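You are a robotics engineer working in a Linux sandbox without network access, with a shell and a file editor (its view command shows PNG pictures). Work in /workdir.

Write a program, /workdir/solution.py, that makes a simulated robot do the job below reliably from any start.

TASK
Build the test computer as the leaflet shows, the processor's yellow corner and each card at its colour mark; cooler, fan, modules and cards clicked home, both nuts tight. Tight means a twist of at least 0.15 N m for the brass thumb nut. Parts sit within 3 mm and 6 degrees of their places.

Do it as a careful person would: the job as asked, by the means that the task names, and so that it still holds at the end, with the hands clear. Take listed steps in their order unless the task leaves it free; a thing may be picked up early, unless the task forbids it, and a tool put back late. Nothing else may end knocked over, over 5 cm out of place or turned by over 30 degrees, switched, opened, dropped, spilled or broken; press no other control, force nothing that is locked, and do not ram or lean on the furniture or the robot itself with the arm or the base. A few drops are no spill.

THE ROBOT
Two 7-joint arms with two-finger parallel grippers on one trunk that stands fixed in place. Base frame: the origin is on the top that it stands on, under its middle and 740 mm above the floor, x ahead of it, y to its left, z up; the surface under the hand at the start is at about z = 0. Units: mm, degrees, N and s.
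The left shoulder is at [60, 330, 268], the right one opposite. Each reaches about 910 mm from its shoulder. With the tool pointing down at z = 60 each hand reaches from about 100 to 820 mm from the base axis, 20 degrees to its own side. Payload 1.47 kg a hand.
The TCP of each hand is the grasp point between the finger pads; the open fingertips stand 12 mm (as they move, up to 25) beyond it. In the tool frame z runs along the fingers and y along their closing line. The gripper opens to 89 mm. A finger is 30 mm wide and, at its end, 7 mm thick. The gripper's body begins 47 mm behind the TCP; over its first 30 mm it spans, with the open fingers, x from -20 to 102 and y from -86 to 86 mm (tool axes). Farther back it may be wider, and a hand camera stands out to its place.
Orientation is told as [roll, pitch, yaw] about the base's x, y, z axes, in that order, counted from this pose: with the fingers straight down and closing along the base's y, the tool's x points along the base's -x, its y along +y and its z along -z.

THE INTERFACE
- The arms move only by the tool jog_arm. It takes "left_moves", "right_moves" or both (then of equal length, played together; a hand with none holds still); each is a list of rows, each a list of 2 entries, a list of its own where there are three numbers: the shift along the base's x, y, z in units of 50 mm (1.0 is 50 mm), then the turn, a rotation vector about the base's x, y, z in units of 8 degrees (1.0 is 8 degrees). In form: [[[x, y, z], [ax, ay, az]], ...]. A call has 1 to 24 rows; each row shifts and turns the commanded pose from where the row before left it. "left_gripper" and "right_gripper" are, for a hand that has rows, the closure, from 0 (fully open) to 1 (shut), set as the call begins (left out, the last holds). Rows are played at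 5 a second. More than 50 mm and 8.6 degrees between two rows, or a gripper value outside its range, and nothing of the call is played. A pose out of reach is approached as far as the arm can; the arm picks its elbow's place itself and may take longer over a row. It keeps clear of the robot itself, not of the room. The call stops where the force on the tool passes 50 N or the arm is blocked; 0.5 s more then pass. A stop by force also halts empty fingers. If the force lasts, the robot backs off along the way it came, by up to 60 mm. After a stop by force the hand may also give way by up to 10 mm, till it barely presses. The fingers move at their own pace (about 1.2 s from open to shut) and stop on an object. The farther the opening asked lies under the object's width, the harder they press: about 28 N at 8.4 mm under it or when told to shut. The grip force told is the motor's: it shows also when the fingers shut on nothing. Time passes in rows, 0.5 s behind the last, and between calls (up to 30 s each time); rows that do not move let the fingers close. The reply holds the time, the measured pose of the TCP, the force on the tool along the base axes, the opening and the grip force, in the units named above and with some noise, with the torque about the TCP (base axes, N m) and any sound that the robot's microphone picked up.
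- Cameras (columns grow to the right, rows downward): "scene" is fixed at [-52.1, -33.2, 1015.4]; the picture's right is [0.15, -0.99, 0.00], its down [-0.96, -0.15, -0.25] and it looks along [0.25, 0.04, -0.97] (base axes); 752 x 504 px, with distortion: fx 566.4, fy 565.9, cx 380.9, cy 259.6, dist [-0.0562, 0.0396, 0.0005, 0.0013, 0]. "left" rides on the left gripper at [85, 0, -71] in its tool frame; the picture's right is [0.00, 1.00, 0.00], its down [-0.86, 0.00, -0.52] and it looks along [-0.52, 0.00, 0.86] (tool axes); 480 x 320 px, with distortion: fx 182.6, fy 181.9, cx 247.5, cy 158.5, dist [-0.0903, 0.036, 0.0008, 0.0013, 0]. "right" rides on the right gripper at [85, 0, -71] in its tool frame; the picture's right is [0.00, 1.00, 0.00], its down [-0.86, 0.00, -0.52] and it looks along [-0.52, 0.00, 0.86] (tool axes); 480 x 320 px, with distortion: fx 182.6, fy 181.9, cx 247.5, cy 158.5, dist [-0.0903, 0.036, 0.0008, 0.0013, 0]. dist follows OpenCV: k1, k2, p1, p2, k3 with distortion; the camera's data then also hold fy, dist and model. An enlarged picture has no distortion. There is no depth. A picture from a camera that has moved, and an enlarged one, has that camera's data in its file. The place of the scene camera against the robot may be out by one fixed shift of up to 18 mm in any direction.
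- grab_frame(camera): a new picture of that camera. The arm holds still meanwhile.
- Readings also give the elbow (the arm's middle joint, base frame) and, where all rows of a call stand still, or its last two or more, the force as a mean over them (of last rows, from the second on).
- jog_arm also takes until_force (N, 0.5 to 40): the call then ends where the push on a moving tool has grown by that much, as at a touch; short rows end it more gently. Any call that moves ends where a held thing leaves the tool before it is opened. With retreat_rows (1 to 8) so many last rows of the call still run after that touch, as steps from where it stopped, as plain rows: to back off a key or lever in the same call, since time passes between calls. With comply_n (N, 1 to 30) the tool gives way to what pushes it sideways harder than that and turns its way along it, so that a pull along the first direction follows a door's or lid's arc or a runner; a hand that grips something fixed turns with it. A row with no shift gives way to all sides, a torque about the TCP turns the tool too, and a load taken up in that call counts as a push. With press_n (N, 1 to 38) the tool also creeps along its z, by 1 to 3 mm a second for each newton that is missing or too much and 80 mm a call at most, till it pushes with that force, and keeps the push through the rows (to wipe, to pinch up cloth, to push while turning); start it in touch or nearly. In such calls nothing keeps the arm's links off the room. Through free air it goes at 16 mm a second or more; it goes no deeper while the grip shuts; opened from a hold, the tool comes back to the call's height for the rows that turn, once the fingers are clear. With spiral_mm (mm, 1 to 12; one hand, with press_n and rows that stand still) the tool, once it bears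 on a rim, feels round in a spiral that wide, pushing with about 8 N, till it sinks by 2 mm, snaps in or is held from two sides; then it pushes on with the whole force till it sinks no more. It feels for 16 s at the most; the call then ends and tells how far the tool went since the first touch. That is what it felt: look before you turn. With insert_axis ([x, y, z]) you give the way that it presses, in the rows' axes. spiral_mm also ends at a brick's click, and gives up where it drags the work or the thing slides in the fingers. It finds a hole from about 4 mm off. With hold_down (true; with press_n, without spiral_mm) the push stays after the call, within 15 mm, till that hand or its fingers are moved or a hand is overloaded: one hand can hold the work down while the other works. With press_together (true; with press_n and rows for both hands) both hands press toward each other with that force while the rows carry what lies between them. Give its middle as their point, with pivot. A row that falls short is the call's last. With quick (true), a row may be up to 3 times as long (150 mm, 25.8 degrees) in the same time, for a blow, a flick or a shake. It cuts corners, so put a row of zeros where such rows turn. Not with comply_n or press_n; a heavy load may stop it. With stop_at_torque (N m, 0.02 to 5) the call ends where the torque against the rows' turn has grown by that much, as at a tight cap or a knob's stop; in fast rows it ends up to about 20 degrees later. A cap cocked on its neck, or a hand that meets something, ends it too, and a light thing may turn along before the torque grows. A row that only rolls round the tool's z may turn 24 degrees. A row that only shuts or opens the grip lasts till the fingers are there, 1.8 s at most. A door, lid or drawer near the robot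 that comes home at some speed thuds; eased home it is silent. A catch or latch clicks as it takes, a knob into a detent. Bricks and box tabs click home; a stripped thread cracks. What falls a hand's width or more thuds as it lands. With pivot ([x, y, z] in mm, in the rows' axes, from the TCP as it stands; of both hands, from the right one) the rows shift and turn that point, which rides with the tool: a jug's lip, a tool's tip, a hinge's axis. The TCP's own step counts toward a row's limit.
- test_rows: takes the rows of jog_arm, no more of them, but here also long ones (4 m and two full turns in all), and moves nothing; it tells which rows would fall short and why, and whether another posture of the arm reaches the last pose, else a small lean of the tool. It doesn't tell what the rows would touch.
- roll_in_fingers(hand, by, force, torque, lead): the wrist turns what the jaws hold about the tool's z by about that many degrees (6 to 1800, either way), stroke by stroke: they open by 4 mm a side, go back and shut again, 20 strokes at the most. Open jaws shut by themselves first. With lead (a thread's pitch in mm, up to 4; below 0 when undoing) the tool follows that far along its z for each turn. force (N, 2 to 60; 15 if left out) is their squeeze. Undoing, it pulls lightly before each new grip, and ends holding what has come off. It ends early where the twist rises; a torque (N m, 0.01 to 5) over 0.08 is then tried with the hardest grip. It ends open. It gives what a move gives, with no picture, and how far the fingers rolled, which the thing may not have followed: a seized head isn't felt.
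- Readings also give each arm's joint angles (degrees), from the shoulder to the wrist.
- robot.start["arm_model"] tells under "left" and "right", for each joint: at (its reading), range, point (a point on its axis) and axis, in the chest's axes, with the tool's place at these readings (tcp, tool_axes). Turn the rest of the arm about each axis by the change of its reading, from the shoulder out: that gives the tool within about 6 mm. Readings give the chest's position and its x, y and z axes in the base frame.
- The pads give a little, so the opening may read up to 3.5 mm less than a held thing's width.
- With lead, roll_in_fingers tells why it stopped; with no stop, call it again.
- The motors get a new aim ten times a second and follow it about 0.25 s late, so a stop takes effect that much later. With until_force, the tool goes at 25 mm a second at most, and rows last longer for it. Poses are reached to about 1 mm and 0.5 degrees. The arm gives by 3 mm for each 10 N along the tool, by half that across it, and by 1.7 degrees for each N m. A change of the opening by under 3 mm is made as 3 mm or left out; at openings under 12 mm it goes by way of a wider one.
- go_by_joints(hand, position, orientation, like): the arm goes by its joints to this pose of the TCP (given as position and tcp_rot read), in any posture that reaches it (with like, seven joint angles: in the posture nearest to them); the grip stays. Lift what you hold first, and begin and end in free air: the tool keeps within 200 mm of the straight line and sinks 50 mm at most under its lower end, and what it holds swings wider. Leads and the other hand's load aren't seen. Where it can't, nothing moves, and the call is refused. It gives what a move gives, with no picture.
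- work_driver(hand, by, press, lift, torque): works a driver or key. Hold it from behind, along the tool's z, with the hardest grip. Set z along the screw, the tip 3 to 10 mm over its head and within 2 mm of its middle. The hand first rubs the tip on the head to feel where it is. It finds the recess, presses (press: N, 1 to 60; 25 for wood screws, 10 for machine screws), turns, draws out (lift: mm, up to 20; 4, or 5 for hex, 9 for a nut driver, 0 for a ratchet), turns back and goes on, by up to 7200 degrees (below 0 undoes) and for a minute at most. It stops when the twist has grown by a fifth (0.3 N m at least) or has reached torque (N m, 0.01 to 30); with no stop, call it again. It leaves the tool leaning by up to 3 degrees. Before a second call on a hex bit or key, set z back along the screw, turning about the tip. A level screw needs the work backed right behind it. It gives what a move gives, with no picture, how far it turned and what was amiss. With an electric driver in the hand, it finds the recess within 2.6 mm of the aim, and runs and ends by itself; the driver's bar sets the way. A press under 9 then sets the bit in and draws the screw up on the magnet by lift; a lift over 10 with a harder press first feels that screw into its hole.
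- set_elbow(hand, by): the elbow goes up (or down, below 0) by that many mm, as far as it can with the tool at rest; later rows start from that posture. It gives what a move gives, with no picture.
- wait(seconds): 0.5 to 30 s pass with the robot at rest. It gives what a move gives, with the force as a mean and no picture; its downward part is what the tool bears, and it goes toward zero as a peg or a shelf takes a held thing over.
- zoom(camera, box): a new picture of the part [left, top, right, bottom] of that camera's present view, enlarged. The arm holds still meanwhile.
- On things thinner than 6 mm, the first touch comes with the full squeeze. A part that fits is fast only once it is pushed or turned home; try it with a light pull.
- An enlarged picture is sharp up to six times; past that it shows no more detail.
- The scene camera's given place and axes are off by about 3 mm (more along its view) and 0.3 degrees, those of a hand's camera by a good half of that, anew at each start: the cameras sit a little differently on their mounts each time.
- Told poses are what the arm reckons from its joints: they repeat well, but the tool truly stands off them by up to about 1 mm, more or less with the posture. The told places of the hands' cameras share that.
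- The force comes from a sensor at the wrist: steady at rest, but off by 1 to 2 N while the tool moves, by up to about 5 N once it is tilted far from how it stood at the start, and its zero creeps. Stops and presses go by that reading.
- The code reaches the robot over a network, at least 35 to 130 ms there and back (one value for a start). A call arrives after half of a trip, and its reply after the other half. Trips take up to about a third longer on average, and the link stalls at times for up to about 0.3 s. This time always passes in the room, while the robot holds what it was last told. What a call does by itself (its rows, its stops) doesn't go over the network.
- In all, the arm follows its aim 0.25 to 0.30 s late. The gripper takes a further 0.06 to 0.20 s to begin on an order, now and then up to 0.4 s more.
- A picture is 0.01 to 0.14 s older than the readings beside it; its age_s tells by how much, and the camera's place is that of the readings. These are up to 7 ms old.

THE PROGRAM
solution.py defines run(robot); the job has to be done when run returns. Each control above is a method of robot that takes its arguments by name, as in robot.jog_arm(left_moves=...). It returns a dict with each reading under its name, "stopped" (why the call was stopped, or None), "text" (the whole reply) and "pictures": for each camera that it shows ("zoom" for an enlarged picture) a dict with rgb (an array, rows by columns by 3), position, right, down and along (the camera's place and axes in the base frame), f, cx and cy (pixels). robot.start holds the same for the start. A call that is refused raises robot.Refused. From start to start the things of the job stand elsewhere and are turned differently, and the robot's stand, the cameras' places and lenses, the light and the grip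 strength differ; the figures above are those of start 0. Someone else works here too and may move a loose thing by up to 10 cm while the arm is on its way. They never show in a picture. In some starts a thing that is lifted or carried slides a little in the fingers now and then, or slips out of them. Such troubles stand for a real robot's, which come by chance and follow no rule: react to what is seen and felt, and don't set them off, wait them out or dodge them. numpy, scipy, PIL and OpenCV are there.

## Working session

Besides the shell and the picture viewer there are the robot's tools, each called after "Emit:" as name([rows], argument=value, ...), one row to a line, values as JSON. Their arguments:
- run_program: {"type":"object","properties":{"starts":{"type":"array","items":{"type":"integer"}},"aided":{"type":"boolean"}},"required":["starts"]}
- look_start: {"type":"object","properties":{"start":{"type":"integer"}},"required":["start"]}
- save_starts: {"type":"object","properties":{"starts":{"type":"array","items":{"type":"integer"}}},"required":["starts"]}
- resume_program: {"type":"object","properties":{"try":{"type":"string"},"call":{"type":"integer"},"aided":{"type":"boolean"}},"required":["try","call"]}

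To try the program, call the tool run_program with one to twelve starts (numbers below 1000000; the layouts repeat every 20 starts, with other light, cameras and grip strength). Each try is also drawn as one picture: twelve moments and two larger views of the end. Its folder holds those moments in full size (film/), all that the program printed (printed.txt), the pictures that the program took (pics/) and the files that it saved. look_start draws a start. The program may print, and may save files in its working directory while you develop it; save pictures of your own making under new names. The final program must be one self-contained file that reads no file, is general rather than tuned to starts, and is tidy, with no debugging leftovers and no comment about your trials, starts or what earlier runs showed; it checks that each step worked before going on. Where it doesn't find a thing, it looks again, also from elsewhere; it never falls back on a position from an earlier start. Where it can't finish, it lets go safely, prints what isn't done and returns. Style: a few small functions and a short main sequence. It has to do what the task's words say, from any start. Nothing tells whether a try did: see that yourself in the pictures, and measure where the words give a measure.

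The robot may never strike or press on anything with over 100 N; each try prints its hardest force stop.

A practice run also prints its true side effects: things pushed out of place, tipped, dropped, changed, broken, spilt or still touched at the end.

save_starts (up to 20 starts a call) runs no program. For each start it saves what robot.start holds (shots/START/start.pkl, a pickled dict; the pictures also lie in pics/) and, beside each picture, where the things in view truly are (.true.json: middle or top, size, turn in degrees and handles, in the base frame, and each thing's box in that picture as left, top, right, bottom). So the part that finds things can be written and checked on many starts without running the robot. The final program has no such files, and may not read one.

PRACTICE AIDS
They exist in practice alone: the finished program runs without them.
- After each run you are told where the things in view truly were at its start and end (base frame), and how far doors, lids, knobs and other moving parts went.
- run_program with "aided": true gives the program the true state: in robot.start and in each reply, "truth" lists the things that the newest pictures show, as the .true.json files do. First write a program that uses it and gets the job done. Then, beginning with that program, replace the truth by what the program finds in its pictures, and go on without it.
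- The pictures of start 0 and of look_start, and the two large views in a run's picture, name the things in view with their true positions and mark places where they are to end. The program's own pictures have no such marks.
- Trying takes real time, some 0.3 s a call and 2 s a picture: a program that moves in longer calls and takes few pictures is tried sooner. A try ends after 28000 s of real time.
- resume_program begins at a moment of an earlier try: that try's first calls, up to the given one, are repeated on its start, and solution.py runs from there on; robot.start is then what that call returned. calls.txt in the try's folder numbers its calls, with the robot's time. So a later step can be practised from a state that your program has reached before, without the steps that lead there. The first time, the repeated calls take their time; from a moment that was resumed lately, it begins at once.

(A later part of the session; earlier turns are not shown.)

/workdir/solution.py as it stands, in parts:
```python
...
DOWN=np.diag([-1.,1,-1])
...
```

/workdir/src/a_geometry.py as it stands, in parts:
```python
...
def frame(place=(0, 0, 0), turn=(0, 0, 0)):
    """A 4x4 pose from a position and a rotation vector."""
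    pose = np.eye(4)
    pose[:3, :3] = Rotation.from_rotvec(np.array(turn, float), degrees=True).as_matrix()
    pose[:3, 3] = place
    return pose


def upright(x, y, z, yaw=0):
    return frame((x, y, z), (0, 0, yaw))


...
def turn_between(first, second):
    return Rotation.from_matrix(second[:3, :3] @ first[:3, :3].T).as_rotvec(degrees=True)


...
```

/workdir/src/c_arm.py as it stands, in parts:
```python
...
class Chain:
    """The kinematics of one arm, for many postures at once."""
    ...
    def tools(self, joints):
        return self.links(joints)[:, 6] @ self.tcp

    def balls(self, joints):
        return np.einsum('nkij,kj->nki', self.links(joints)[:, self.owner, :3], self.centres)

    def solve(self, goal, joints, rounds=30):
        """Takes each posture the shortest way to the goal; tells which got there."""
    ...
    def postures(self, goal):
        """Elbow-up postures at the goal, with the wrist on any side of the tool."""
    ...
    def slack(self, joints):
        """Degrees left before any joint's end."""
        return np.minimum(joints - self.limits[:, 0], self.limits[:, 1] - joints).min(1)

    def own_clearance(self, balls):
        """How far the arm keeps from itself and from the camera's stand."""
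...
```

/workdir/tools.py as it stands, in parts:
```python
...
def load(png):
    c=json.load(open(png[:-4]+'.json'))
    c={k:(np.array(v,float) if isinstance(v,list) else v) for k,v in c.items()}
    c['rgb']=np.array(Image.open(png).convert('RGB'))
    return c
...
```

```bash
cd /workdir; cat tools.py; cat dev/meas.py; cat dev/kin.py; cat solution.py
```

```text
import numpy as np, cv2, json, pickle, glob
from PIL import Image
def load(png):
    c=json.load(open(png[:-4]+'.json'))
    c={k:(np.array(v,float) if isinstance(v,list) else v) for k,v in c.items()}
    c['rgb']=np.array(Image.open(png).convert('RGB'))
    return c
def project(c,P):
    P=np.asarray(P,float)-c['position']
    z=P@c['along']; x=P@c['right']/z; y=P@c['down']/z
    if c.get('dist') is not None:
        k1,k2,p1,p2,k3=c['dist']; r=x*x+y*y; g=1+k1*r+k2*r*r+k3*r**3
        x,y=x*g+2*p1*x*y+p2*(r+2*x*x), y*g+p1*(r+2*y*y)+2*p2*x*y
    return np.stack([c['f']*x+c['cx'],c.get('fy',c['f'])*y+c['cy']],-1)
def ray(c,uv):
    uv=np.asarray(uv,float)
    x=(uv[...,0]-c['cx'])/c['f']; y=(uv[...,1]-c['cy'])/c.get('fy',c['f'])
    if c.get('dist') is not None:
        k1,k2,p1,p2,k3=c['dist']; x0,y0=x,y
        for _ in range(10):
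            r=x*x+y*y; g=1+k1*r+k2*r*r+k3*r**3
            x,y=(x0-2*p1*x*y-p2*(r+2*x*x))/g,(y0-p1*(r+2*y*y)-2*p2*x*y)/g
    d=x[...,None]*c['right']+y[...,None]*c['down']+c['along']
    return d/np.linalg.norm(d,axis=-1,keepdims=True)
def plane_view(c,origin,ex,ey,xr,yr,res):
    xs=np.arange(xr[0],xr[1],res); ys=np.arange(yr[1],yr[0],-res)
    P=np.asarray(origin,float)+xs[None,:,None]*np.asarray(ex,float)+ys[:,None,None]*np.asarray(ey,float)
    uv=project(c,P).astype(np.float32)
    return cv2.remap(c['rgb'],uv[...,0],uv[...,1],cv2.INTER_CUBIC)
def montage(ims,cols,out):
    ims=[np.array(Image.open(i).convert('RGB')) if isinstance(i,str) else i for i in ims]
    h=max(i.shape[0] for i in ims); w=max(i.shape[1] for i in ims)
    rows=(len(ims)+cols-1)//cols
    W=np.zeros((rows*h,cols*w,3),np.uint8)
    for k,i in enumerate(ims):
        W[k//cols*h:k//cols*h+i.shape[0],k%cols*w:k%cols*w+i.shape[1]]=i
    Image.fromarray(W).save(out)
def mosaic(S,M,origin,ex,ey,xr,yr,res,out=None,grid=10,view=None):
    """Best-resolution mosaic of a plane given in the frame M, with ticks."""
    xs=np.arange(xr[0],xr[1],res); ys=np.arange(yr[1],yr[0],-res)
    P=np.asarray(origin,float)+xs[None,:,None]*np.asarray(ex,float)+ys[:,None,None]*np.asarray(ey,float)
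    P=P@M[:3,:3].T+M[:3,3]; n=M[:3,:3]@np.cross(ex,ey)
    best=np.full(P.shape[:2],-9.); im=np.zeros(P.shape[:2]+(3,),np.uint8)
    for c in S:
        if view is not None and c['v'] not in view: continue
        uv=project(c,P).astype(np.float32); d=c['position']-P; L=np.linalg.norm(d,axis=-1)
        sc=np.abs(d@n)/L+c['f']*1e-4
        h,w=c['rgb'].shape[:2]
        ok=(uv[...,0]>1)&(uv[...,0]<w-2)&(uv[...,1]>1)&(uv[...,1]<h-2)&(sc>best)&(d@c['along']<0)
        if ok.any(): im[ok]=cv2.remap(c['rgb'],uv[...,0],uv[...,1],cv2.INTER_CUBIC)[ok]; best[ok]=sc[ok]
    if grid:
        for x in np.arange(np.ceil(xr[0]/grid)*grid,xr[1],grid):
            u=int(round((x-xr[0])/res))
            if u>=im.shape[1]: continue
            if (x/grid)%2==0: cv2.putText(im,'%g'%x,(u+2,12),0,0.4,(255,255,0),1)
            for y in np.arange(np.ceil(yr[0]/grid)*grid,yr[1],grid):
                v=int(round((yr[1]-y)/res)); cv2.drawMarker(im,(u,v),(255,0,255),cv2.MARKER_CROSS,3,1)
        for y in np.arange(np.ceil(yr[0]/grid)*grid,yr[1],grid):
            if (y/grid)%2==0: cv2.putText(im,'%g'%y,(1,int(round((yr[1]-y)/res))-2),0,0.4,(255,255,0),1)
    if out: Image.fromarray(im).save(out)
    return im
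import sys; sys.path[:0]=['/workdir','/workdir/dev']
from tools import *; from kin import *
from scipy.optimize import least_squares
from scipy.ndimage import gaussian_filter1d
np.set_printoptions(precision=2,suppress=True,linewidth=170)
def poly(pts,step=3,closed=True,skip=()):
    pts=np.array(pts,float); P=[];D=[]
    for i in range(len(pts)-(0 if closed else 1)):
        if i in skip: continue
        a,b=pts[i],pts[(i+1)%len(pts)]; n=step[i%len(step)]
        for t in (np.arange(n)+1)/(n+1): P.append(a+(b-a)*t); D.append((b-a)/np.linalg.norm(b-a))
    return np.array(P),np.array(D)
def rect(p,n=(4,4),skip=()):
    x,y,a,b,z=p; return poly([[x-a,y-b,z],[x+a,y-b,z],[x+a,y+b,z],[x-a,y+b,z]],n,skip=skip)
def circ(p,n=12):
    x,y,r,z=p; t=np.arange(n)*2*np.pi/n
    return np.c_[x+r*np.cos(t),y+r*np.sin(t),z+0*t],np.c_[-np.sin(t),np.cos(t),0*t]
def find(c,P,D,mm,pol):
    uv=project(c,P); t=project(c,P+0.1*D)-uv; t/=np.linalg.norm(t,axis=1)[:,None]; n=np.c_[t[:,1],-t[:,0]]
    z=(P-c['position'])@c['along']; px=np.maximum(mm*c['f']/np.abs(z),1.5); w=int(min(px.max(),30))+3
    s=np.arange(-w,w+.1,.5); g=uv[:,None,None]+s[None,:,None,None]*n[:,None,None]+np.array([-2,-1,0,1,2.])[None,None,:,None]*t[:,None,None]
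    g=g.astype(np.float32).reshape(len(P),-1,2)
    if 'fl' not in c: c['fl']=c['rgb'].astype(np.float32)
    pr=cv2.remap(c['fl'],g[...,0],g[...,1],cv2.INTER_LINEAR).reshape(len(P),len(s),5,3).mean(2)
    d=gaussian_filter1d(pr,1.5,axis=1,order=1)*2
    m=np.where(pol[:,None]==0,np.linalg.norm(d,axis=2)/1.7,d.mean(2)*pol[:,None])
    sc=m*np.exp(-0.5*(s/px[:,None])**2)*(np.abs(s)<=px[:,None]+.5); sc[:,1:-1]*=(m[:,1:-1]>=m[:,2:])&(m[:,1:-1]>=m[:,:-2])
    k=np.clip(sc.argmax(1),1,len(s)-2); i=np.arange(len(P)); a,b,e=m[i,k-1],m[i,k],m[i,k+1]
    off=s[k]+0.25*(a-e)/np.minimum(a-2*b+e,-1e-6)
    h,ww=c['rgb'].shape[:2]
    ok=(z>20)&(sc[i,k]>3)&(uv[:,0]>5)&(uv[:,0]<ww-5)&(uv[:,1]>5)&(uv[:,1]<h-5)
    return uv+off[:,None]*n,n,ok
def moved(c,h):
    C=T(c['position'],np.c_[c['right'],c['down'],c['along']])@T(h[:3],rot(h[3:])); d=dict(c)
    d['position']=C[:3,3]; d['right'],d['down'],d['along']=C[:3,:3].T; return d
def refine(S,M,F,cams=True,searches=(3,2,1.2,0.8,0.6),sil=True,verbose=True):
    """F: name -> [fn, params, polarity(+1 brighter inside), sigmas]"""
    names=list(F); x0=np.concatenate([F[k][1] for k in names]).astype(float); cut=np.cumsum([0]+[len(F[k][1]) for k in names])
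    sig=np.concatenate([F[k][3] if len(F[k])>3 else [5.]*len(F[k][1]) for k in names])
    vs=sorted({c['v'] for c in S}); nx=len(x0); x=np.r_[x0,np.zeros(12+6*len(vs) if cams else 0)]
    def geo(x):
        g=[F[k][0](x[cut[i]:cut[i+1]]) for i,k in enumerate(names)]
        return ap(M,np.concatenate([a for a,b in g])),np.concatenate([b for a,b in g])@M[:3,:3].T,np.concatenate([[i]*len(a) for i,(a,b) in enumerate(g)])
    def cs(x):
        if not cams: return S
        y=x[nx:].reshape(-1,6); return [moved(c,y[int(c['side']=='left')]+y[2+vs.index(c['v'])]) for c in S]
    for c in S: c['fl']=c['rgb'].astype(np.float32)
    for mm in searches:
        P,D,ids=geo(x); pol=np.array([F[names[i]][2] for i in ids]); obs=[]
        for c in cs(x):
            u,n,ok=find(c,P,D,mm,pol)
            inward=np.cross([0,0,1],D); back=((c['position']-P)*inward).sum(1)>0
            ok&=back|np.array([not names[i].endswith('^') for i in ids])
            obs.append((u[ok],n[ok],ok))
        def res(x,raw=False):
            P=geo(x)[0]; r=np.concatenate([((project(c,P[ok])-u)*n).sum(1) for c,(u,n,ok) in zip(cs(x),obs)])
            if raw: return r
            r=r/0.5; r=r/(1+(r/(1+2*mm))**2)**0.45*0.5
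            return np.r_[r,(x[:nx]-x0)/sig,x[nx:]/np.r_[np.tile([2,2,2,.3,.3,.3],2),np.tile([.2,.2,.2,.05,.05,.05],len(vs))] if cams else []]
        x=least_squares(res,x,max_nfev=6).x
    r=res(x,True); oid=np.concatenate([ids[ok] for u,n,ok in obs])
    for i,k in enumerate(names):
        F[k][1]=x[cut[i]:cut[i+1]]
        if verbose: print(k,F[k][1],'n',(oid==i).sum(),'med %.2f'%np.median(np.abs(r[oid==i])))
    if cams and verbose: print(x[nx:].reshape(-1,6))
    return cs(x)
def overlay(c,M,F,scale=2):
    im=cv2.resize(c['rgb'],None,fx=scale,fy=scale,interpolation=cv2.INTER_CUBIC)
    for k in F:
        P,D=F[k][0](F[k][1])
        for u in project(c,ap(M,P)): 
            if np.abs(u).max()<1e4: cv2.circle(im,tuple(np.round((u+.5)*scale-.5).astype(int).tolist()),1,(255,0,255),-1)
    return im
import numpy as np
from scipy.spatial.transform import Rotation as Rot
DOWN=np.diag([-1.,1,-1])
def rot(v): return Rot.from_rotvec(np.asarray(v,float),degrees=True).as_matrix()
def rv(R): return Rot.from_matrix(R).as_rotvec(degrees=True)
def T(p=(0,0,0),R=np.eye(3)):
    M=np.eye(4); M[:3,:3]=R; M[:3,3]=p; return M
def toolR(yaw,tilt=0): return rot([0,0,yaw])@DOWN@rot([0,tilt,0])
class Arm:
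    def __init__(s,robot,side):
        s.robot,s.side=robot,side; s.r=robot.start
    def pose(s):
        return T(s.r[s.side+'_position'],Rot.from_euler('xyz',s.r[s.side+'_tcp_rot'],degrees=True).as_matrix()@DOWN)
    def jog(s,rows,grip=None,**k):
        if grip is not None: k[s.side+'_gripper']=grip
        s.r=s.robot.jog_arm(**{s.side+'_moves':rows},**k)
        if s.r['stopped']: print('STOP',s.r['stopped'])
        return s.r
    def line(s,G,step=45,grip=None,**k):
        P=s.pose(); d=G[:3,3]-P[:3,3]; w=rv(G[:3,:3]@P[:3,:3].T)
        n=int(max(1,np.ceil(np.linalg.norm(d)/step),np.ceil(np.linalg.norm(w)/8)))
        rows=[[list(d/n/50),list(w/n/8)]]*n
        for i in range(0,n,24): s.jog(rows[i:i+24],grip,**k)
    def joints(s,G,like=None):
        k={} if like is None else {'like':list(like)}
        s.r=s.robot.go_by_joints(hand=s.side,position=list(G[:3,3]),orientation=list(Rot.from_matrix(G[:3,:3]@DOWN).as_euler('xyz',degrees=True)),**k)
        if s.r['stopped']: print('STOP',s.r['stopped'])
    def q(s): return s.r[s.side+'_joint angles']
    def fk(s,q):
        m=s.robot.start['arm_model'][s.side]; M=np.eye(4); pts=[]; axs=[]
        for a,p,d in zip(m['axis'],m['point'],np.asarray(q)-m['at']):
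            a=np.array(a); p=np.array(p)+[0,0,268]
            pts.append(M[:3,:3]@p+M[:3,3]); axs.append(M[:3,:3]@a)
            R=rot(a*d); M=M@T(p-R@p,R)
        return M@T(np.array(m['tcp'])+[0,0,268],np.array(m['tool_axes']).T),np.array(pts),np.array(axs)
    def az(s,p): return np.degrees(np.arctan2(p[1]-(330 if s.side=='left' else -330),p[0]-60))
    def ik(s,G,j3=0):
        sg=-1 if s.side=='left' else 1
        az=s.az(G[:3,3]); yaw=np.degrees(np.arctan2(-G[1,0],-G[0,0]))
        q=np.array([sg*az-j3,-15,j3,125,0,65,(sg*(az-yaw))%360-180.])
        for _ in range(60):
            M,p,a=s.fk(q)
            e=np.r_[(G[:3,3]-M[:3,3])/300,np.radians(rv(G[:3,:3]@M[:3,:3].T))]
            if np.abs(e).max()<1e-4: break
            J=np.c_[np.cross(a,M[:3,3]-p)/300,a].T; J[:,2]=0
            q+=np.clip(np.degrees(J.T@np.linalg.solve(J@J.T+1e-4*np.eye(6),e)),-15,15)
        return q
    def nat(s,G): s.joints(G,s.ik(G))
    def lookat(s,P,zoom):
        M=s.pose(); c=(np.linalg.inv(M)@np.r_[P,1])[:3]-[85,0,-71]
        z=c@[-0.5165,0,0.8563]; x=c[1]/z; y=c@[-0.8563,0,-0.5165]/z
        r=x*x+y*y; g=1-0.0903*r+0.036*r*r
        u,v=247.5+182.6*x*g,158.5+181.9*y*g; w,h=240/zoom,160/zoom
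        u=np.clip(u,w,480-w); v=np.clip(v,h,320-h)
        return s.robot.zoom(camera=s.side,box=[float(u-w),float(v-h),float(u+w),float(v+h)])['pictures']['zoom']
def thing(robot,name,k=0):
    t=[t for t in robot.start['truth'] if t['name']==name][k]
    return T([*t['centre'][:2],0],rot([0,0,t['yaw']]))
def ap(M,p): return np.asarray(p,float)@M[:3,:3].T+M[:3,3]
import numpy as np
from scipy.spatial.transform import Rotation as Rot
DOWN=np.diag([-1.,1,-1])
def rot(v): return Rot.from_rotvec(np.asarray(v,float),degrees=True).as_matrix()
def rv(R): return Rot.from_matrix(R).as_rotvec(degrees=True)
def T(p=(0,0,0),R=np.eye(3)):
    M=np.eye(4); M[:3,:3]=R; M[:3,3]=p; return M
def toolR(yaw,tilt=0): return rot([0,0,yaw])@DOWN@rot([0,tilt,0])
class Arm:
    def __init__(s,robot,side):
        s.robot,s.side=robot,side; s.r=robot.start
    def pose(s):
        return T(s.r[s.side+'_position'],Rot.from_euler('xyz',s.r[s.side+'_tcp_rot'],degrees=True).as_matrix()@DOWN)
    def jog(s,rows,grip=None,**k):
        if grip is not None: k[s.side+'_gripper']=grip
        s.r=s.robot.jog_arm(**{s.side+'_moves':rows},**k)
        if s.r['stopped']: print('STOP',s.r['stopped'])
        return s.r
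    def line(s,G,step=45,grip=None,**k):
        P=s.pose(); d=G[:3,3]-P[:3,3]; w=rv(G[:3,:3]@P[:3,:3].T)
        n=int(max(1,np.ceil(np.linalg.norm(d)/step),np.ceil(np.linalg.norm(w)/8)))
        rows=[[list(d/n/50),list(w/n/8)]]*n
        for i in range(0,n,24): s.jog(rows[i:i+24],grip,**k)
    def joints(s,G,like=None):
        k={} if like is None else {'like':list(like)}
        s.r=s.robot.go_by_joints(hand=s.side,position=list(G[:3,3]),orientation=list(Rot.from_matrix(G[:3,:3]@DOWN).as_euler('xyz',degrees=True)),**k)
        if s.r['stopped']: print('STOP',s.r['stopped'])
    def q(s): return s.r[s.side+'_joint angles']
    def fk(s,q):
        m=s.robot.start['arm_model'][s.side]; M=np.eye(4); pts=[]; axs=[]
        for a,p,d in zip(m['axis'],m['point'],np.asarray(q)-m['at']):
            a=np.array(a); p=np.array(p)+[0,0,268]
            pts.append(M[:3,:3]@p+M[:3,3]); axs.append(M[:3,:3]@a)
            R=rot(a*d); M=M@T(p-R@p,R)
        return M@T(np.array(m['tcp'])+[0,0,268],np.array(m['tool_axes']).T),np.array(pts),np.array(axs)
    def az(s,p): return np.degrees(np.arctan2(p[1]-(330 if s.side=='left' else -330),p[0]-60))
    def ik(s,G,j3=0):
        sg=-1 if s.side=='left' else 1
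        az=s.az(G[:3,3]); yaw=np.degrees(np.arctan2(-G[1,0],-G[0,0]))
        q=np.array([sg*az-j3,-15,j3,125,0,65,(sg*(az-yaw))%360-180.])
        for _ in range(60):
            M,p,a=s.fk(q)
            e=np.r_[(G[:3,3]-M[:3,3])/300,np.radians(rv(G[:3,:3]@M[:3,:3].T))]
            if np.abs(e).max()<1e-4: break
            J=np.c_[np.cross(a,M[:3,3]-p)/300,a].T; J[:,2]=0
            q+=np.clip(np.degrees(J.T@np.linalg.solve(J@J.T+1e-4*np.eye(6),e)),-15,15)
        return q
    def nat(s,G): s.joints(G,s.ik(G))
    def lookat(s,P,zoom):
        M=s.pose(); c=(np.linalg.inv(M)@np.r_[P,1])[:3]-[85,0,-71]
        z=c@[-0.5165,0,0.8563]; x=c[1]/z; y=c@[-0.8563,0,-0.5165]/z
        r=x*x+y*y; g=1-0.0903*r+0.036*r*r
        u,v=247.5+182.6*x*g,158.5+181.9*y*g; w,h=240/zoom,160/zoom
        u=np.clip(u,w,480-w); v=np.clip(v,h,320-h)
        return s.robot.zoom(camera=s.side,box=[float(u-w),float(v-h),float(u+w),float(v+h)])['pictures']['zoom']
def thing(robot,name,k=0):
    t=[t for t in robot.start['truth'] if t['name']==name][k]
    return T([*t['centre'][:2],0],rot([0,0,t['yaw']]))
def ap(M,p): return np.asarray(p,float)@M[:3,:3].T+M[:3,3]
import pickle
def run(robot):
    R=Arm(robot,'right'); L=Arm(robot,'left'); out=[]
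    def shot(A,zoomP=None,z=1.2):
        A.r=robot.wait(seconds=0.5)
        c=A.lookat(zoomP,z); c['q']={s:A.r[s+'_joint angles'] for s in('left','right')}; out.append(c)
    R.nat(T([400,-330,250],toolR(-90)))
    L.nat(T([330,260,330],toolR(-90))); L.line(T([330,220,380],toolR(-90,-60)))
    shot(L,[200,-330,400],1.4)
    L.line(T([330,220,380],toolR(-140,-45))); shot(L,[0,0,150],1.6)
    L.line(T([330,220,380],toolR(-90,-60)))
    R.nat(T([300,-80,250],toolR(-90))); shot(L,[100,-250,400],1.25)
    R.nat(T([400,-330,250],toolR(-90)))
    L.line(T([330,330,300],toolR(-90))); L.nat(T([400,330,250],toolR(90)))
    R.nat(T([330,-260,330],toolR(90))); R.line(T([330,-220,380],toolR(90,-60)))
    shot(R,[200,330,400],1.4)
    L.nat(T([300,80,250],toolR(90))); shot(R,[100,250,400],1.25)
    L.nat(T([400,330,250],toolR(90)))
    R.line(T([330,-260,300],toolR(90)));R.line(T([250,-120,250],toolR(180,-20))); shot(R,[0,0,100],1.6)
    pickle.dump((out,robot.start['arm_model']),open('arms.pkl','wb'))
```

View /workdir/start0/pics/000_scene.png

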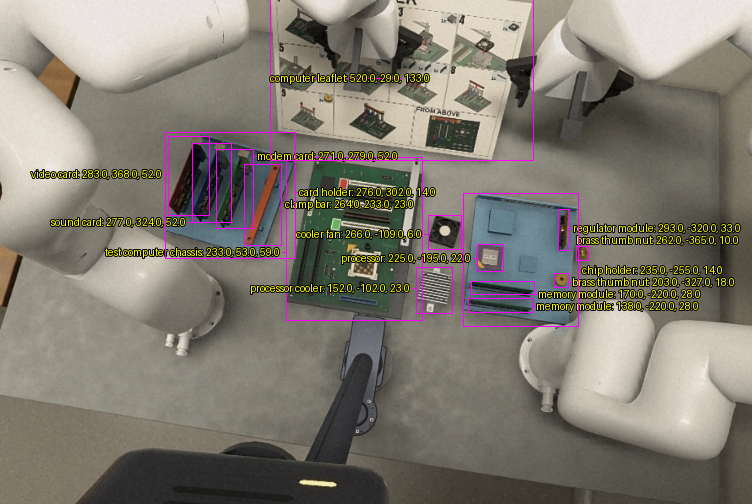

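```bash
cd /workdir; python3 - <<'E'
import json,pickle,glob
t=json.load(open(glob.glob('shots/0/pics/*scene*.true.json')[0]))
for x in (t if isinstance(t,list) else t.get('things',t)): print(x)
s=pickle.load(open('shots/0/start.pkl','rb'))
print(s.keys()); print(s['arm_model']); print(s['text'])
E
cat dev/t1.py
```

```text
{'name': 'test computer chassis', 'centre': [233.0, 53.0, 59.0], 'size': [284.0, 210.0, 118.0], 'yaw': 180.0, 'tilt': 0, 'foot_top_z': [0.0, 118.0], 'box': [286, 157, 422, 320]}
{'name': 'processor', 'centre': [225.0, -195.0, 22.0], 'size': [45.0, 45.0, 5.0], 'yaw': -90.0, 'tilt': 0, 'foot_top_z': [20.0, 25.0], 'box': [477, 244, 503, 271]}
{'name': 'clamp bar', 'centre': [264.0, 233.0, 23.0], 'size': [162.0, 14.0, 8.0], 'yaw': -8.0, 'tilt': 0, 'foot_top_z': [19.0, 27.0], 'box': [244, 164, 281, 245]}
{'name': 'processor cooler', 'centre': [152.0, -102.0, 23.0], 'size': [82.0, 52.0, 46.0], 'yaw': 177.0, 'tilt': 0, 'foot_top_z': [0.0, 46.0], 'box': [416, 267, 452, 313]}
{'name': 'cooler fan', 'centre': [266.0, -109.0, 6.0], 'size': [50.0, 50.0, 12.0], 'yaw': 81.0, 'tilt': 0, 'foot_top_z': [0.0, 12.0], 'box': [428, 215, 461, 249]}
{'name': 'regulator module', 'centre': [293.0, -320.0, 33.0], 'size': [10.0, 66.0, 42.0], 'yaw': -90.0, 'tilt': 4, 'foot_top_z': [12.0, 54.0], 'box': [558, 209, 569, 250]}
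{'name': 'memory module', 'centre': [170.0, -220.0, 28.0], 'size': [108.0, 4.0, 31.0], 'yaw': -90.0, 'tilt': 2, 'foot_top_z': [12.0, 43.0], 'box': [471, 281, 534, 294]}
{'name': 'memory module', 'centre': [138.0, -220.0, 28.0], 'size': [108.0, 4.0, 31.0], 'yaw': -90.0, 'tilt': 2, 'foot_top_z': [12.0, 43.0], 'box': [468, 298, 532, 312]}
{'name': 'video card', 'centre': [283.0, 368.0, 52.0], 'size': [18.0, 133.0, 77.0], 'yaw': -98.0, 'tilt': 4, 'foot_top_z': [13.0, 91.0], 'box': [168, 136, 209, 215]}
{'name': 'sound card', 'centre': [277.0, 324.0, 52.0], 'size': [18.0, 133.0, 77.0], 'yaw': -98.0, 'tilt': 4, 'foot_top_z': [13.0, 91.0], 'box': [192, 143, 231, 222]}
{'name': 'modem card', 'centre': [271.0, 279.0, 52.0], 'size': [18.0, 133.0, 77.0], 'yaw': -98.0, 'tilt': 4, 'foot_top_z': [13.0, 91.0], 'box': [216, 149, 253, 228]}
{'name': 'brass thumb nut', 'centre': [262.0, -365.0, 10.0], 'size': [24.0, 24.0, 15.0], 'yaw': 131.0, 'tilt': 44, 'foot_top_z': [-6.0, 26.0], 'box': [576, 246, 588, 260]}
{'name': 'brass thumb nut', 'centre': [203.0, -327.0, 18.0], 'size': [24.0, 24.0, 15.0], 'yaw': 90.0, 'tilt': 0, 'foot_top_z': [10.0, 25.0], 'box': [554, 273, 568, 287]}
{'name': 'computer leaflet', 'centre': [520.0, 29.0, 133.0], 'size': [420.0, 193.0, 265.0], 'yaw': -90.0, 'tilt': 0, 'foot_top_z': [0.0, 265.0], 'box': [270, -4, 533, 160]}
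{'name': 'chip holder', 'centre': [235.0, -255.0, 14.0], 'size': [190.0, 220.0, 28.0], 'yaw': -90.0, 'tilt': 0, 'foot_top_z': [0.0, 28.0], 'box': [463, 193, 578, 326]}
{'name': 'card holder', 'centre': [276.0, 302.0, 14.0], 'size': [190.0, 200.0, 28.0], 'yaw': -98.0, 'tilt': 0, 'foot_top_z': [0.0, 28.0], 'box': [165, 132, 295, 258]}
dict_keys(['stopped', 'text', 'clock', 'left_position', 'left_tcp_rot', 'left_contact_force', 'left_wrist_torque', 'left_finger_gap', 'left_grasp_force', 'left_joint angles', 'left_elbow', 'right_position', 'right_tcp_rot', 'right_contact_force', 'right_wrist_torque', 'right_finger_gap', 'right_grasp_force', 'right_joint angles', 'right_elbow', 'chest position', 'chest axes', 'pictures', 'arm_model'])
{'left': {'at': [18.51, 1.76, 15.26, 114.97, -0.51, 63.35, -145.99], 'range': [[-175.0, 175.0], [-116.0, 118.0], [-175.0, 175.0], [-3.0, 181.0], [-175.0, 175.0], [-95.0, 178.0], [-175.0, 175.0]], 'point': [[60.0, 330.0, 0.0], [60.0, 330.0, 0.0], [68.5, 327.1, 292.9], [112.1, 298.0, 291.3], [395.1, 108.0, 206.9], [395.1, 108.0, 206.9], [458.1, 65.5, 109.9]], 'axis': [[0.0, 0.0, -1.0], [0.3175, 0.9483, 0.0], [-0.0291, 0.0097, -0.9995], [0.5557, 0.8313, -0.0081], [-0.7409, 0.4996, 0.4488], [0.559, 0.8292, -0.0002], [0.0003, 0.0, 1.0]], 'slides': [False, False, False, False, False, False, False], 'tcp': [458.1, 65.5, -39.9], 'tool_axes': [[-1.0, -0.0004, 0.0003], [-0.0004, 1.0, 0.0], [-0.0003, 0.0, -1.0]]}, 'right': {'at': [77.1, -37.25, -47.45, 130.01, -27.01, 78.63, -138.05], 'range': [[-175.0, 175.0], [-116.0, 118.0], [-175.0, 175.0], [-3.0, 181.0], [-175.0, 175.0], [-95.0, 178.0], [-175.0, 175.0]], 'point': [[60.0, -330.0, 0.0], [60.0, -330.0, 0.0], [20.4, -502.9, 233.3], [64.4, -484.0, 254.7], [347.8, -276.6, 254.5], [347.8, -276.6, 254.5], [404.2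, -225.8, 157.4]], 'axis': [[0.0, 0.0, 1.0], [-0.9748, 0.2233, 0.0], [-0.1352, -0.59, 0.796], [-0.5283, 0.7226, 0.4459], [0.7289, 0.6553, -0.1983], [-0.6684, 0.7438, 0.0008], [-0.0014, -0.0002, -1.0]], 'slides': [False, False, False, False, False, False, False], 'tcp': [404.0, -225.9, 7.6], 'tool_axes': [[-1.0, 0.0001, 0.0014], [0.0001, 1.0, -0.0002], [-0.0014, -0.0002, -1.0]]}}
clock: 0.0
left_position: [458.0, 65.5, 228.0]
left_tcp_rot: [0.0, 0.0, 0.0]
left_contact_force: [0.0, 0.0, 0.0]
left_wrist_torque: [0.0, 0.0, 0.0]
left_finger_gap: 88.9
left_grasp_force: 0.0
left_joint angles: [18.5, 1.8, 15.3, 115.0, -0.5, 63.4, -146.0]
left_elbow: [112.0, 297.8, 558.9]
right_position: [404.0, -225.7, 275.8]
right_tcp_rot: [0.0, 0.1, 0.0]
right_contact_force: [0.0, 0.0, 0.0]
right_wrist_torque: [0.0, 0.0, 0.0]
right_finger_gap: 88.9
right_grasp_force: 0.1
right_joint angles: [77.1, -37.3, -47.4, 130.0, -27.0, 78.6, -138.0]
right_elbow: [65.0, -484.0, 523.2]
chest position: [-0.1, -0.1, 267.9]
chest axes: [[1.0, 0.0004, 0.0], [-0.0004, 1.0, 0.0], [0.0, 0.0, 1.0]]
import pickle,time
exec(open('src/a_geometry.py').read()+open('src/c_arm.py').read())
np.set_printoptions(precision=0,suppress=True,linewidth=170)
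st=pickle.load(open('shots/0/start.pkl','rb'))
C=Chain(st,'right')
print(C.tools(np.array([[9,-39,0,155,0,64,-11],[56.4,-41.7,-57.8,121.7,-34.7,85.1,-170.4],[-36.9,-55.1,65.8,122.4,48.5,88.9,103.7]]))[:,:3,3].round(1).tolist())
for p,yaw in (((138,-220,56),270),((138,-220,56),90),((203,-327,39),180),((203,-327,39),270),((225,-195,42),270),((188,-170,56),270),((166,-312,30),200),((330,0,50),270),((340,-330,60),180),((150,50,50),180),((247,207,135),180)):
    G=upright(*p,yaw)@DOWN; t=time.time(); q=C.postures(G)
    b=C.balls(q); own=C.own_clearance(b); wall=(b[...,1]-C.radii).min(1)-WALL_Y; sl=C.slack(q)
    sc=np.minimum(np.minimum(own,wall),sl*3); i=np.argsort(-sc)
    print(p,yaw,len(q),'%.2fs'%(time.time()-t))
    for flip in (0,1):
        j=[k for k in i if (q[k,5]<10)==flip][:1]
        for k in j: print('    ',q[k],'own %d wall %d slack %d'%(own[k],wall[k],sl[k]))
```

```bash
cd /workdir; ls v | head -100; ls runs/006_start14 runs/006_start14/pics | head -80; cat runs/006_start14/calls.txt | head -30
```

```text
a.png
b.png
m0.png
m1.png
m2.png
m3.png
m4.png
runs/006_start14:
calls.txt
film
film.png
parts.pkl
pics
printed.txt
solution.py

runs/006_start14/pics:
000_left.json
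000_left.png
000_right.json
000_right.png
000_scene.json
000_scene.png
012_zoom.json
012_zoom.png
018_zoom.json
018_zoom.png
020_zoom.json
020_zoom.png
023_zoom.json
023_zoom.png
026_zoom.json
026_zoom.png
029_zoom.json
029_zoom.png
045_zoom.json
045_zoom.png
051_zoom.json
051_zoom.png
053_zoom.json
053_zoom.png
057_zoom.json
057_zoom.png
073_zoom.json
073_zoom.png
079_zoom.json
079_zoom.png
082_zoom.json
082_zoom.png
085_zoom.json
085_zoom.png
088_zoom.json
088_zoom.png
103_zoom.json
103_zoom.png
109_zoom.json
109_zoom.png
111_zoom.json
111_zoom.png
115_zoom.json
115_zoom.png
130_zoom.json
130_zoom.png
136_zoom.json
136_zoom.png
138_zoom.json
138_zoom.png
141_zoom.json
141_zoom.png
156_zoom.json
156_zoom.png
162_zoom.json
162_zoom.png
164_zoom.json
164_zoom.png
168_zoom.json
168_zoom.png
193_zoom.json
193_zoom.png
195_zoom.json
195_zoom.png
198_zoom.json
198_zoom.png
1 5.7 s go_by_joints
2 7.5 s jog_arm
3 8.6 s wait
4 11.2 s go_by_joints
5 14.3 s jog_arm
6 15.5 s jog_arm
7 16.3 s jog_arm
8 17.3 s wait
9 17.4 s zoom
10 20.2 s jog_arm
11 21.3 s jog_arm
12 23.9 s go_by_joints
13 24.9 s wait
14 25.0 s zoom
15 26.1 s wait
16 26.1 s zoom
17 27.1 s wait
18 27.2 s zoom
19 30.2 s jog_arm
20 31.2 s wait
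21 31.3 s zoom
22 32.3 s wait
23 32.4 s zoom
24 33.8 s go_by_joints
25 34.9 s jog_arm
26 35.6 s jog_arm
27 37.2 s jog_arm
28 39.8 s jog_arm
29 40.8 s jog_arm
30 41.8 s wait
```

```bash
cd /workdir; cat > dev/build.py <<'E'
import sys,glob
parts=sorted(glob.glob('/workdir/src/[a-z]_*.py'))
text=''.join(open(p).read() for p in parts)
for extra in sys.argv[1:]: text+='\n\n'+open(extra).read()
open('/workdir/solution.py','w').write(text)
print(len(text.splitlines()),'lines')
E
cat > dev/x1.py <<'E'
import time
np.set_printoptions(precision=2,suppress=True,linewidth=170)
def run(robot):
    C=Chain(robot.start,'right'); st={'r':robot.start}
    def pose():
        r=st['r']; P=frame(r['right_position']); P[:3,:3]=Rotation.from_euler('xyz',r['right_tcp_rot'],degrees=True).as_matrix(); return P@DOWN
    def gj(G,q):
        t=st['r']['clock']
        st['r']=robot.go_by_joints(hand='right',position=list(G[:3,3]),orientation=list(Rotation.from_matrix((G@DOWN)[:3,:3]).as_euler('xyz',degrees=True)),like=list(q))
        print('gj %.1fs'%(st['r']['clock']-t),st['r']['stopped'],'err',pose()[:3,3]-G[:3,3],turn_between(G,pose()),'dq',np.array(st['r']['right_joint angles'])-q)
    def jog(rows,**k):
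        p=pose(); st['r']=robot.jog_arm(right_moves=[[list(np.array(r[:3])/50),list(np.array(r[3:])/8)] for r in rows],**k); a=pose()
        st['r']=robot.wait(seconds=0.5); b=pose()
        st['r']=robot.wait(seconds=1); c=pose()
        print('ask',np.sum(rows,0),len(rows),'got',a[:3,3]-p[:3,3],b[:3,3]-p[:3,3],c[:3,3]-p[:3,3],turn_between(p,c))
    def best(G,flip):
        q=C.postures(G); b=C.balls(q); own=C.own_clearance(b); wall=(b[...,1]-C.radii).min(1)-WALL_Y; sl=C.slack(q)
        sc=np.minimum(np.minimum(own,wall),sl*3)-1000*((q[:,5]<10)!=flip); return q[sc.argmax()]
    G=upright(330,-200,220,-90)@DOWN; gj(G,best(G,0)); print(st['r']['text']); print({k:v for k,v in st['r'].items() if k!='text'})
    Z=[0]*6
    jog([Z])
    for d in (0.2,0.2,0.5,0.5,-0.5,-0.5,1,-1,2,-2): jog([[d,0,0,0,0,0]])
    for d in (0.3,0.3,-0.3,1,-1): jog([[0,d,0,0,0,0],Z,Z])
    jog([[0,0,-40,0,0,0]]*2); jog([[0,0,-10,0,0,0]]*4);jog([[0,0,-2,0,0,0]]*5+[Z]*2)
    jog([[0,0,0,0,0,0.3]]); jog([[0,0,0,0.3,0,0]]); jog([[0,0,0,0,-0.3,0]])
    jog([[0,0,-10,0,0,0]],until_force=5)
    jog([[0,0,35,0,0,0]]*4)
    print(st['r']['text'])
    G=upright(170,-220,200,-90)@DOWN; q1=best(G,1); q0=np.array(st['r']['right_joint angles']); print(q0,q1)
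    for t in (1/3,2/3,1):
        q=q0+(q1-q0)*t; P=C.tools(q[None])[0]; print(P[:3,3],C.own_clearance(C.balls(q[None]))); gj(P,q)
    G=upright(170,-220,90,-90)@DOWN
    print(robot.test_rows(right_moves=[[[0,0,-2.2],[0,0,0]]])['text'])
    q=np.array(st['r']['right_joint angles'])[None]
    for z in np.linspace(200,90,6): q=C.solve(upright(170,-220,z,-90)@DOWN,q)[0]
    jog([[0,0,-22,0,0,0]]*5); print(q,st['r']['right_joint angles']); robot.grab_frame(camera='scene')
    jog([[0,0,22,0,0,0]]*5); print(st['r']['right_joint angles'])
E
python3 dev/build.py dev/x1.py
```

```text
247 lines
```

Emit:
run_program(starts=[14])

```text
start 14: the program crashed; ended at 93 s after 76 calls; force stops 0; side effects: none; picture: runs/009_start14/film.png
truly, at the start (base frame, mm): test computer chassis middle [330.0, 65.0, 59.0], turned -81.0 degrees; processor middle [275.0, -145.0, 22.0], turned -90.0 degrees; clamp bar middle [342.0, 291.0, 23.0], turned 9.0 degrees; processor cooler middle [347.0, -160.0, 35.0], turned -90.0 degrees; cooler fan middle [275.0, -217.0, 20.0], turned -90.0 degrees; regulator module middle [343.0, -270.0, 33.0], turned -90.0 degrees; memory module middle [220.0, -170.0, 28.0], turned -90.0 degrees; memory module middle [188.0, -170.0, 28.0], turned -90.0 degrees; video card middle [322.0, 426.0, 52.0], turned -81.0 degrees; sound card middle [329.0, 382.0, 52.0], turned -81.0 degrees; modem card middle [336.0, 337.0, 52.0], turned -81.0 degrees; brass thumb nut middle [318.0, -309.0, 9.0], turned -171.0 degrees; brass thumb nut middle [213.0, -290.0, 18.0], turned -18.0 degrees; chip holder middle [285.0, -205.0, 14.0], turned -90.0 degrees; computer leaflet middle [580.0, 70.0, 133.0], turned -90.0 degrees; card holder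 middle [335.0, 360.0, 14.0], turned -81.0 degrees
truly, at the end (base frame, mm): test computer chassis middle [330.0, 65.0, 59.0], turned -81.0 degrees; processor middle [275.0, -145.0, 22.0], turned -90.0 degrees; clamp bar middle [342.0, 291.0, 23.0], turned 9.0 degrees; processor cooler middle [347.0, -160.0, 35.0], turned -90.0 degrees; cooler fan middle [275.0, -217.0, 20.0], turned -90.0 degrees; regulator module middle [343.0, -270.0, 33.0], turned -90.0 degrees; memory module middle [220.0, -170.0, 28.0], turned -90.0 degrees; memory module middle [188.0, -170.0, 28.0], turned -90.0 degrees; video card middle [322.0, 426.0, 52.0], turned -81.0 degrees; sound card middle [329.0, 382.0, 52.0], turned -81.0 degrees; modem card middle [336.0, 337.0, 52.0], turned -81.0 degrees; brass thumb nut middle [318.0, -309.0, 9.0], turned -171.0 degrees; brass thumb nut middle [213.0, -290.0, 18.0], turned -18.0 degrees; computer leaflet middle [580.0, 70.0, 133.0], turned -90.0 degrees; chip holder middle [285.0, -205.0, 14.0], turned -90.0 degrees; card holder middle [335.0, 360.0, 14.0], turned -81.0 degrees
ask [  0   0 -10   0   0   0] 1 got [  0.1   0.  -10. ] [  0.2   0.2 -10.5] [  0.2   0.2 -10.5] [ 0.5 -0.5 -0. ]
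ask [  0   0 140   0   0   0] 4 got [  0.1  -0.6 139.9] [  0.2  -0.5 139.7] [  0.2  -0.5 139.7] [-0.3  0.1  0.1]
clock: 88.7
left_position: [371.0, 126.6, 355.7]
left_tcp_rot: [0.0, 0.0, 0.1]
left_contact_force: [0.2, -0.2, -0.2]
left_mean force: [0.25, -0.23, -0.17]
left_wrist_torque: [0.03, 0.02, 0.0]
left_finger_gap: 88.8
left_grasp_force: 0.1
left_joint angles: [60.9, -22.5, -21.9, 116.3, -8.3, 84.7, -138.7]
left_elbow: [45.0, 398.0, 557.1]
right_position: [330.6, -199.8, 219.7]
right_tcp_rot: [0.4, 0.2, -89.8]
right_contact_force: [0.0, 0.1, -0.3]
right_mean force: [0.13, 0.07, -0.36]
right_wrist_torque: [-0.02, 0.0, 0.0]
right_finger_gap: 88.8
right_grasp_force: 0.1
right_joint angles: [-23.6, -46.5, 40.9, 147.3, 29.9, 73.2, -92.2]
right_elbow: [-96.0, -224.1, 497.8]
chest position: [0.2, -0.1, 268.1]
chest axes: [[1.0, 0.0, 0.0], [0.0, 1.0, 0.0], [0.0, 0.0, 1.0]]
[-23.6 -46.5  40.9 147.3  29.9  73.2 -92.2] [  14.33  -33.76   18.86  150.61 -168.29  -62.19  114.66]
[ 477.94 -211.99  357.14] [108.15]
gj 2.1s None err [ 0.66 -0.11  0.26] [-0.02  0.19 -0.12] dq [ 0.66  0.55 -0.55 -0.4  -0.74  0.63  0.55]
[367.11 -28.12 308.66] [111.88]
gj 2.1s None err [-0.51  0.02  0.64] [0.17 0.08 0.07] dq [-0.79 -0.4   0.39  0.2   1.02 -0.74 -0.81]
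[ 170. -220.  200.] [10.53]
Traceback (most recent call last):
  File "solution.py", line 241, in run
    q=q0+(q1-q0)*t; P=C.tools(q[None])[0]; print(P[:3,3],C.own_clearance(C.balls(q[None]))); gj(P,q)
                                                                                             ~~^^^^^
  File "solution.py", line 219, in gj
    st['r']=robot.go_by_joints(hand='right',position=list(G[:3,3]),orientation=list(Rotation.from_matrix((G@DOWN)[:3,:3]).as_euler('xyz',degrees=True)),like=list(q))
            ~~~~~~~~~~~~~~~~~~^^^^^^^^^^^^^^^^^^^^^^^^^^^^^^^^^^^^^^^^^^^^^^^^^^^^^^^^^^^^^^^^^^^^^^^^^^^^^^^^^^^^^^^^^^^^^^^^^^^^^^^^^^^^^^^^^^^^^^^^^^^^^^^^^^^^^^^
Refused: it found no way there; nothing moved
```

```bash
cd /workdir; cut -c1-700 runs/009_start14/printed.txt
```

```text
gj 2.8s None err [-0.3 -0.2  0.1] [0. 0. 0.] dq [ 1.64  0.96 -1.15  0.19 -1.19 -0.69  1.11]
clock: 2.8
left_position: [371.0, 126.6, 355.7]
left_tcp_rot: [0.0, -0.1, 0.1]
left_contact_force: [0.0, 0.0, -0.1]
left_wrist_torque: [0.0, 0.0, 0.0]
left_finger_gap: 88.8
left_grasp_force: 0.1
left_joint angles: [60.9, -22.5, -21.9, 116.3, -8.3, 84.7, -138.7]
left_elbow: [45.0, 397.9, 556.8]
right_position: [329.7, -200.2, 220.1]
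right_tcp_rot: [0.0, 0.0, -90.0]
right_contact_force: [-0.1, 0.1, 0.1]
right_wrist_torque: [-0.01, -0.01, 0.0]
right_finger_gap: 88.8
right_grasp_force: 0.0
right_joint angles: [-23.6, -46.2, 40.9, 147.1, 29.5, 73.5, -91.8]
right_elbow: [-94.8, -224.9, 499.0]
chest position: [0.2, -0.1, 268.1]
chest axes: [[1.0, 0.0, 0.0], [0.0, 1.0, 0.0], [0.0, 0.0, 1.0]]
{'stopped': None, 'clock': 2.8, 'left_position': [371.0, 126.6, 355.7], 'left_tcp_rot': [0.0, -0.1, 0.1], 'left_contact_force': [0.0, 0.0, -0.1], 'left_wrist_torque': [0.0, 0.0, 0.0], 'left_finger_gap': 88.8, 'left_grasp_force': 0.1, 'left_joint angles': [60.9, -22.5, -21.9, 116.3, -8.3, 84.7, -138.7], 'left_elbow': [45.0, 397.9, 556.8], 'right_position': [329.7, -200.2, 220.1], 'right_tcp_rot': [0.0, 0.0, -90.0], 'right_contact_force': [-0.1, 0.1, 0.1], 'right_wrist_torque': [-0.01, -0.01, 0.0], 'right_finger_gap': 88.8, 'right_grasp_force': 0.0, 'right_joint angles': [-23.6, -46.2, 40.9, 147.1, 29.5, 73.5, -91.8], 'right_elbow': [-94.8, -224.9, 499.0], 'chest position': [0.2, -0.1, 268.1],
ask [0 0 0 0 0 0] 1 got [ 0.   0.  -0.1] [ 0.   0.  -0.1] [ 0.   0.  -0.1] [0.  0.  0.1]
ask [0.2 0.  0.  0.  0.  0. ] 1 got [0. 0. 0.] [0. 0. 0.] [0. 0. 0.] [0. 0. 0.]
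ask [0.2 0.  0.  0.  0.  0. ] 1 got [ 0.8  0.  -0.1] [ 0.8  0.  -0.1] [ 0.8  0.  -0.1] [0. 0. 0.]
ask [0.5 0.  0.  0.  0.  0. ] 1 got [0. 0. 0.] [0. 0. 0.] [0. 0. 0.] [0. 0. 0.]
ask [0.5 0.  0.  0.  0.  0. ] 1 got [1.1 0.  0. ] [1.1 0.1 0.1] [1.1 0.1 0.1] [0. 0. 0.]
ask [-0.5  0.   0.   0.   0.   0. ] 1 got [-0.9 -0.1 -0.1] [-0.9 -0.1 -0.1] [-0.9 -0.1 -0.1] [0. 0. 0.]
ask [-0.5  0.   0.   0.   0.   0. ] 1 got [0. 0. 0.] [0. 0. 0.] [0. 0. 0.] [0. 0. 0.]
ask [1 0 0 0 0 0] 1 got [ 0.8 -0.1  0. ] [ 0.8 -0.1  0.1] [ 0.8 -0.1  0.1] [0. 0. 0.]
ask [-1  0  0  0  0  0] 1 got [-0.9  0.1 -0.1] [-0.9  0.1 -0.1] [-0.9  0.1 -0.1] [0. 0. 0.]
ask [2 0 0 0 0 0] 1 got [ 1.4 -0.1 -0.2] [ 1.3 -0.1 -0.1] [ 1.3 -0.1 -0.1] [0. 0. 0.]
ask [-2  0  0  0  0  0] 1 got [-1.3  0.2 -0.2] [-1.2  0.2 -0.2] [-1.3  0.2 -0.2] [0. 0. 0.]
ask [0.  0.3 0.  0.  0.  0. ] 3 got [0. 0. 0.] [0. 0. 0.] [0. 0. 0.] [0. 0. 0.]
ask [0.  0.3 0.  0.  0.  0. ] 3 got [0.  0.7 0. ] [0.  0.7 0. ] [0.  0.7 0. ] [0. 0. 0.]
ask [ 0.  -0.3  0.   0.   0.   0. ] 3 got [0. 0. 0.] [0. 0. 0.] [0. 0. 0.] [0. 0. 0.]
ask [0 1 0 0 0 0] 3 got [0. 0. 0.] [0. 0. 0.] [0. 0. 0.] [0. 0. 0.]
ask [ 0 -1  0  0  0  0] 3 got [0. 0. 0.] [0. 0. 0.] [0. 0. 0.] [0. 0. 0.]
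ask [  0   0 -80   0   0   0] 2 got [ -0.7  -0.4 -78.8] [ -0.8  -0.5 -79.2] [ -0.8  -0.4 -79.2] [0. 0. 0.]
ask [  0   0 -40   0   0   0] 4 got [  0.4   0.3 -40.2] [  0.4   0.3 -40.3] [  0.4   0.3 -40.2] [0. 0. 0.]
ask [  0   0 -10   0   0   0] 7 got [-0.1  0.1 -9.8] [ 0.   0.1 -9.7] [ 0.   0.  -9.7] [0. 0. 0.]
ask [0.  0.  0.  0.  0.  0.3] 1 got [0. 0. 0.] [0. 0. 0.] [0. 0. 0.] [0. 0. 0.]
ask [0.  0.  0.  0.3 0.  0. ] 1 got [0. 0. 0.] [0. 0. 0.] [0. 0. 0.] [0. 0. 0.]
ask [ 0.   0.   0.   0.  -0.3  0. ] 1 got [0.  0.1 0. ] [0. 0. 0.] [0. 0. 0.] [0. 0. 0.]
ask [  0   0 -10   0   0   0] 1 got [  0.1   0.  -10. ] [  0.2   0.2 -10.5] [  0.2   0.2 -10.5] [ 0.5 -0.5 -0. ]
ask [  0   0 140   0   0   0] 4 got [  0.1  -0.6 139.9] [  0.2  -0.5 139.7] [  0.2  -0.5 139.7] [-0.3  0.1  0.1]
clock: 88.7
left_position: [371.0, 126.6, 355.7]
left_tcp_rot: [0.0, 0.0, 0.1]
left_contact_force: [0.2, -0.2, -0.2]
left_mean force: [0.25, -0.23, -0.17]
left_wrist_torque: [0.03, 0.02, 0.0]
left_finger_gap: 88.8
left_grasp_force: 0.1
left_joint angles: [60.9, -22.5, -21.9, 116.3, -8.3, 84.7, -138.7]
left_elbow: [45.0, 398.0, 557.1]
right_position: [330.6, -199.8, 219.7]
right_tcp_rot: [0.4, 0.2, -89.8]
right_contact_force: [0.0, 0.1, -0.3]
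right_mean force: [0.13, 0.07, -0.36]
right_wrist_torque: [-0.02, 0.0, 0.0]
right_finger_gap: 88.8
right_grasp_force: 0.1
right_joint angles: [-23.6, -46.5, 40.9, 147.3, 29.9, 73.2, -92.2]
right_elbow: [-96.0, -224.1, 497.8]
chest position: [0.2, -0.1, 268.1]
chest axes: [[1.0, 0.0, 0.0], [0.0, 1.0, 0.0], [0.0, 0.0, 1.0]]
[-23.6 -46.5  40.9 147.3  29.9  73.2 -92.2] [  14.33  -33.76   18.86  150.61 -168.29  -62.19  114.66]
[ 477.94 -211.99  357.14] [108.15]
gj 2.1s None err [ 0.66 -0.11  0.26] [-0.02  0.19 -0.12] dq [ 0.66  0.55 -0.55 -0.4  -0.74  0.63  0.55]
[367.11 -28.12 308.66] [111.88]
gj 2.1s None err [-0.51  0.02  0.64] [0.17 0.08 0.07] dq [-0.79 -0.4   0.39  0.2   1.02 -0.74 -0.81]
[ 170. -220.  200.] [10.53]
Traceback (most recent call last):
  File "solution.py", line 241, in run
    q=q0+(q1-q0)*t; P=C.tools(q[None])[0]; print(P[:3,3],C.own_clearance(C.balls(q[None]))); gj(P,q)
                                                                                             ~~^^^^^
  File "solution.py", line 219, in gj
    st['r']=robot.go_by_joints(hand='right',position=list(G[:3,3]),orientation=list(Rotation.from_matrix((G@DOWN)[:3,:3]).as_euler('xyz',degrees=True)),like=list(q))
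            ~~~~~~~~~~~~~~~~~~^^^^^^^^^^^^^^^^^^^^^^^^^^^^^^^^^^^^^^^^^^^^^^^^^^^^^^^^^^^^^^^^^^^^^^^^^^^^^^^^^^^^^^^^^^^^^^^^^^^^^^^^^^^^^^^^^^^^^^^^^^^^^^^^^^^^^^^
Refused: it found no way there; nothing moved
```

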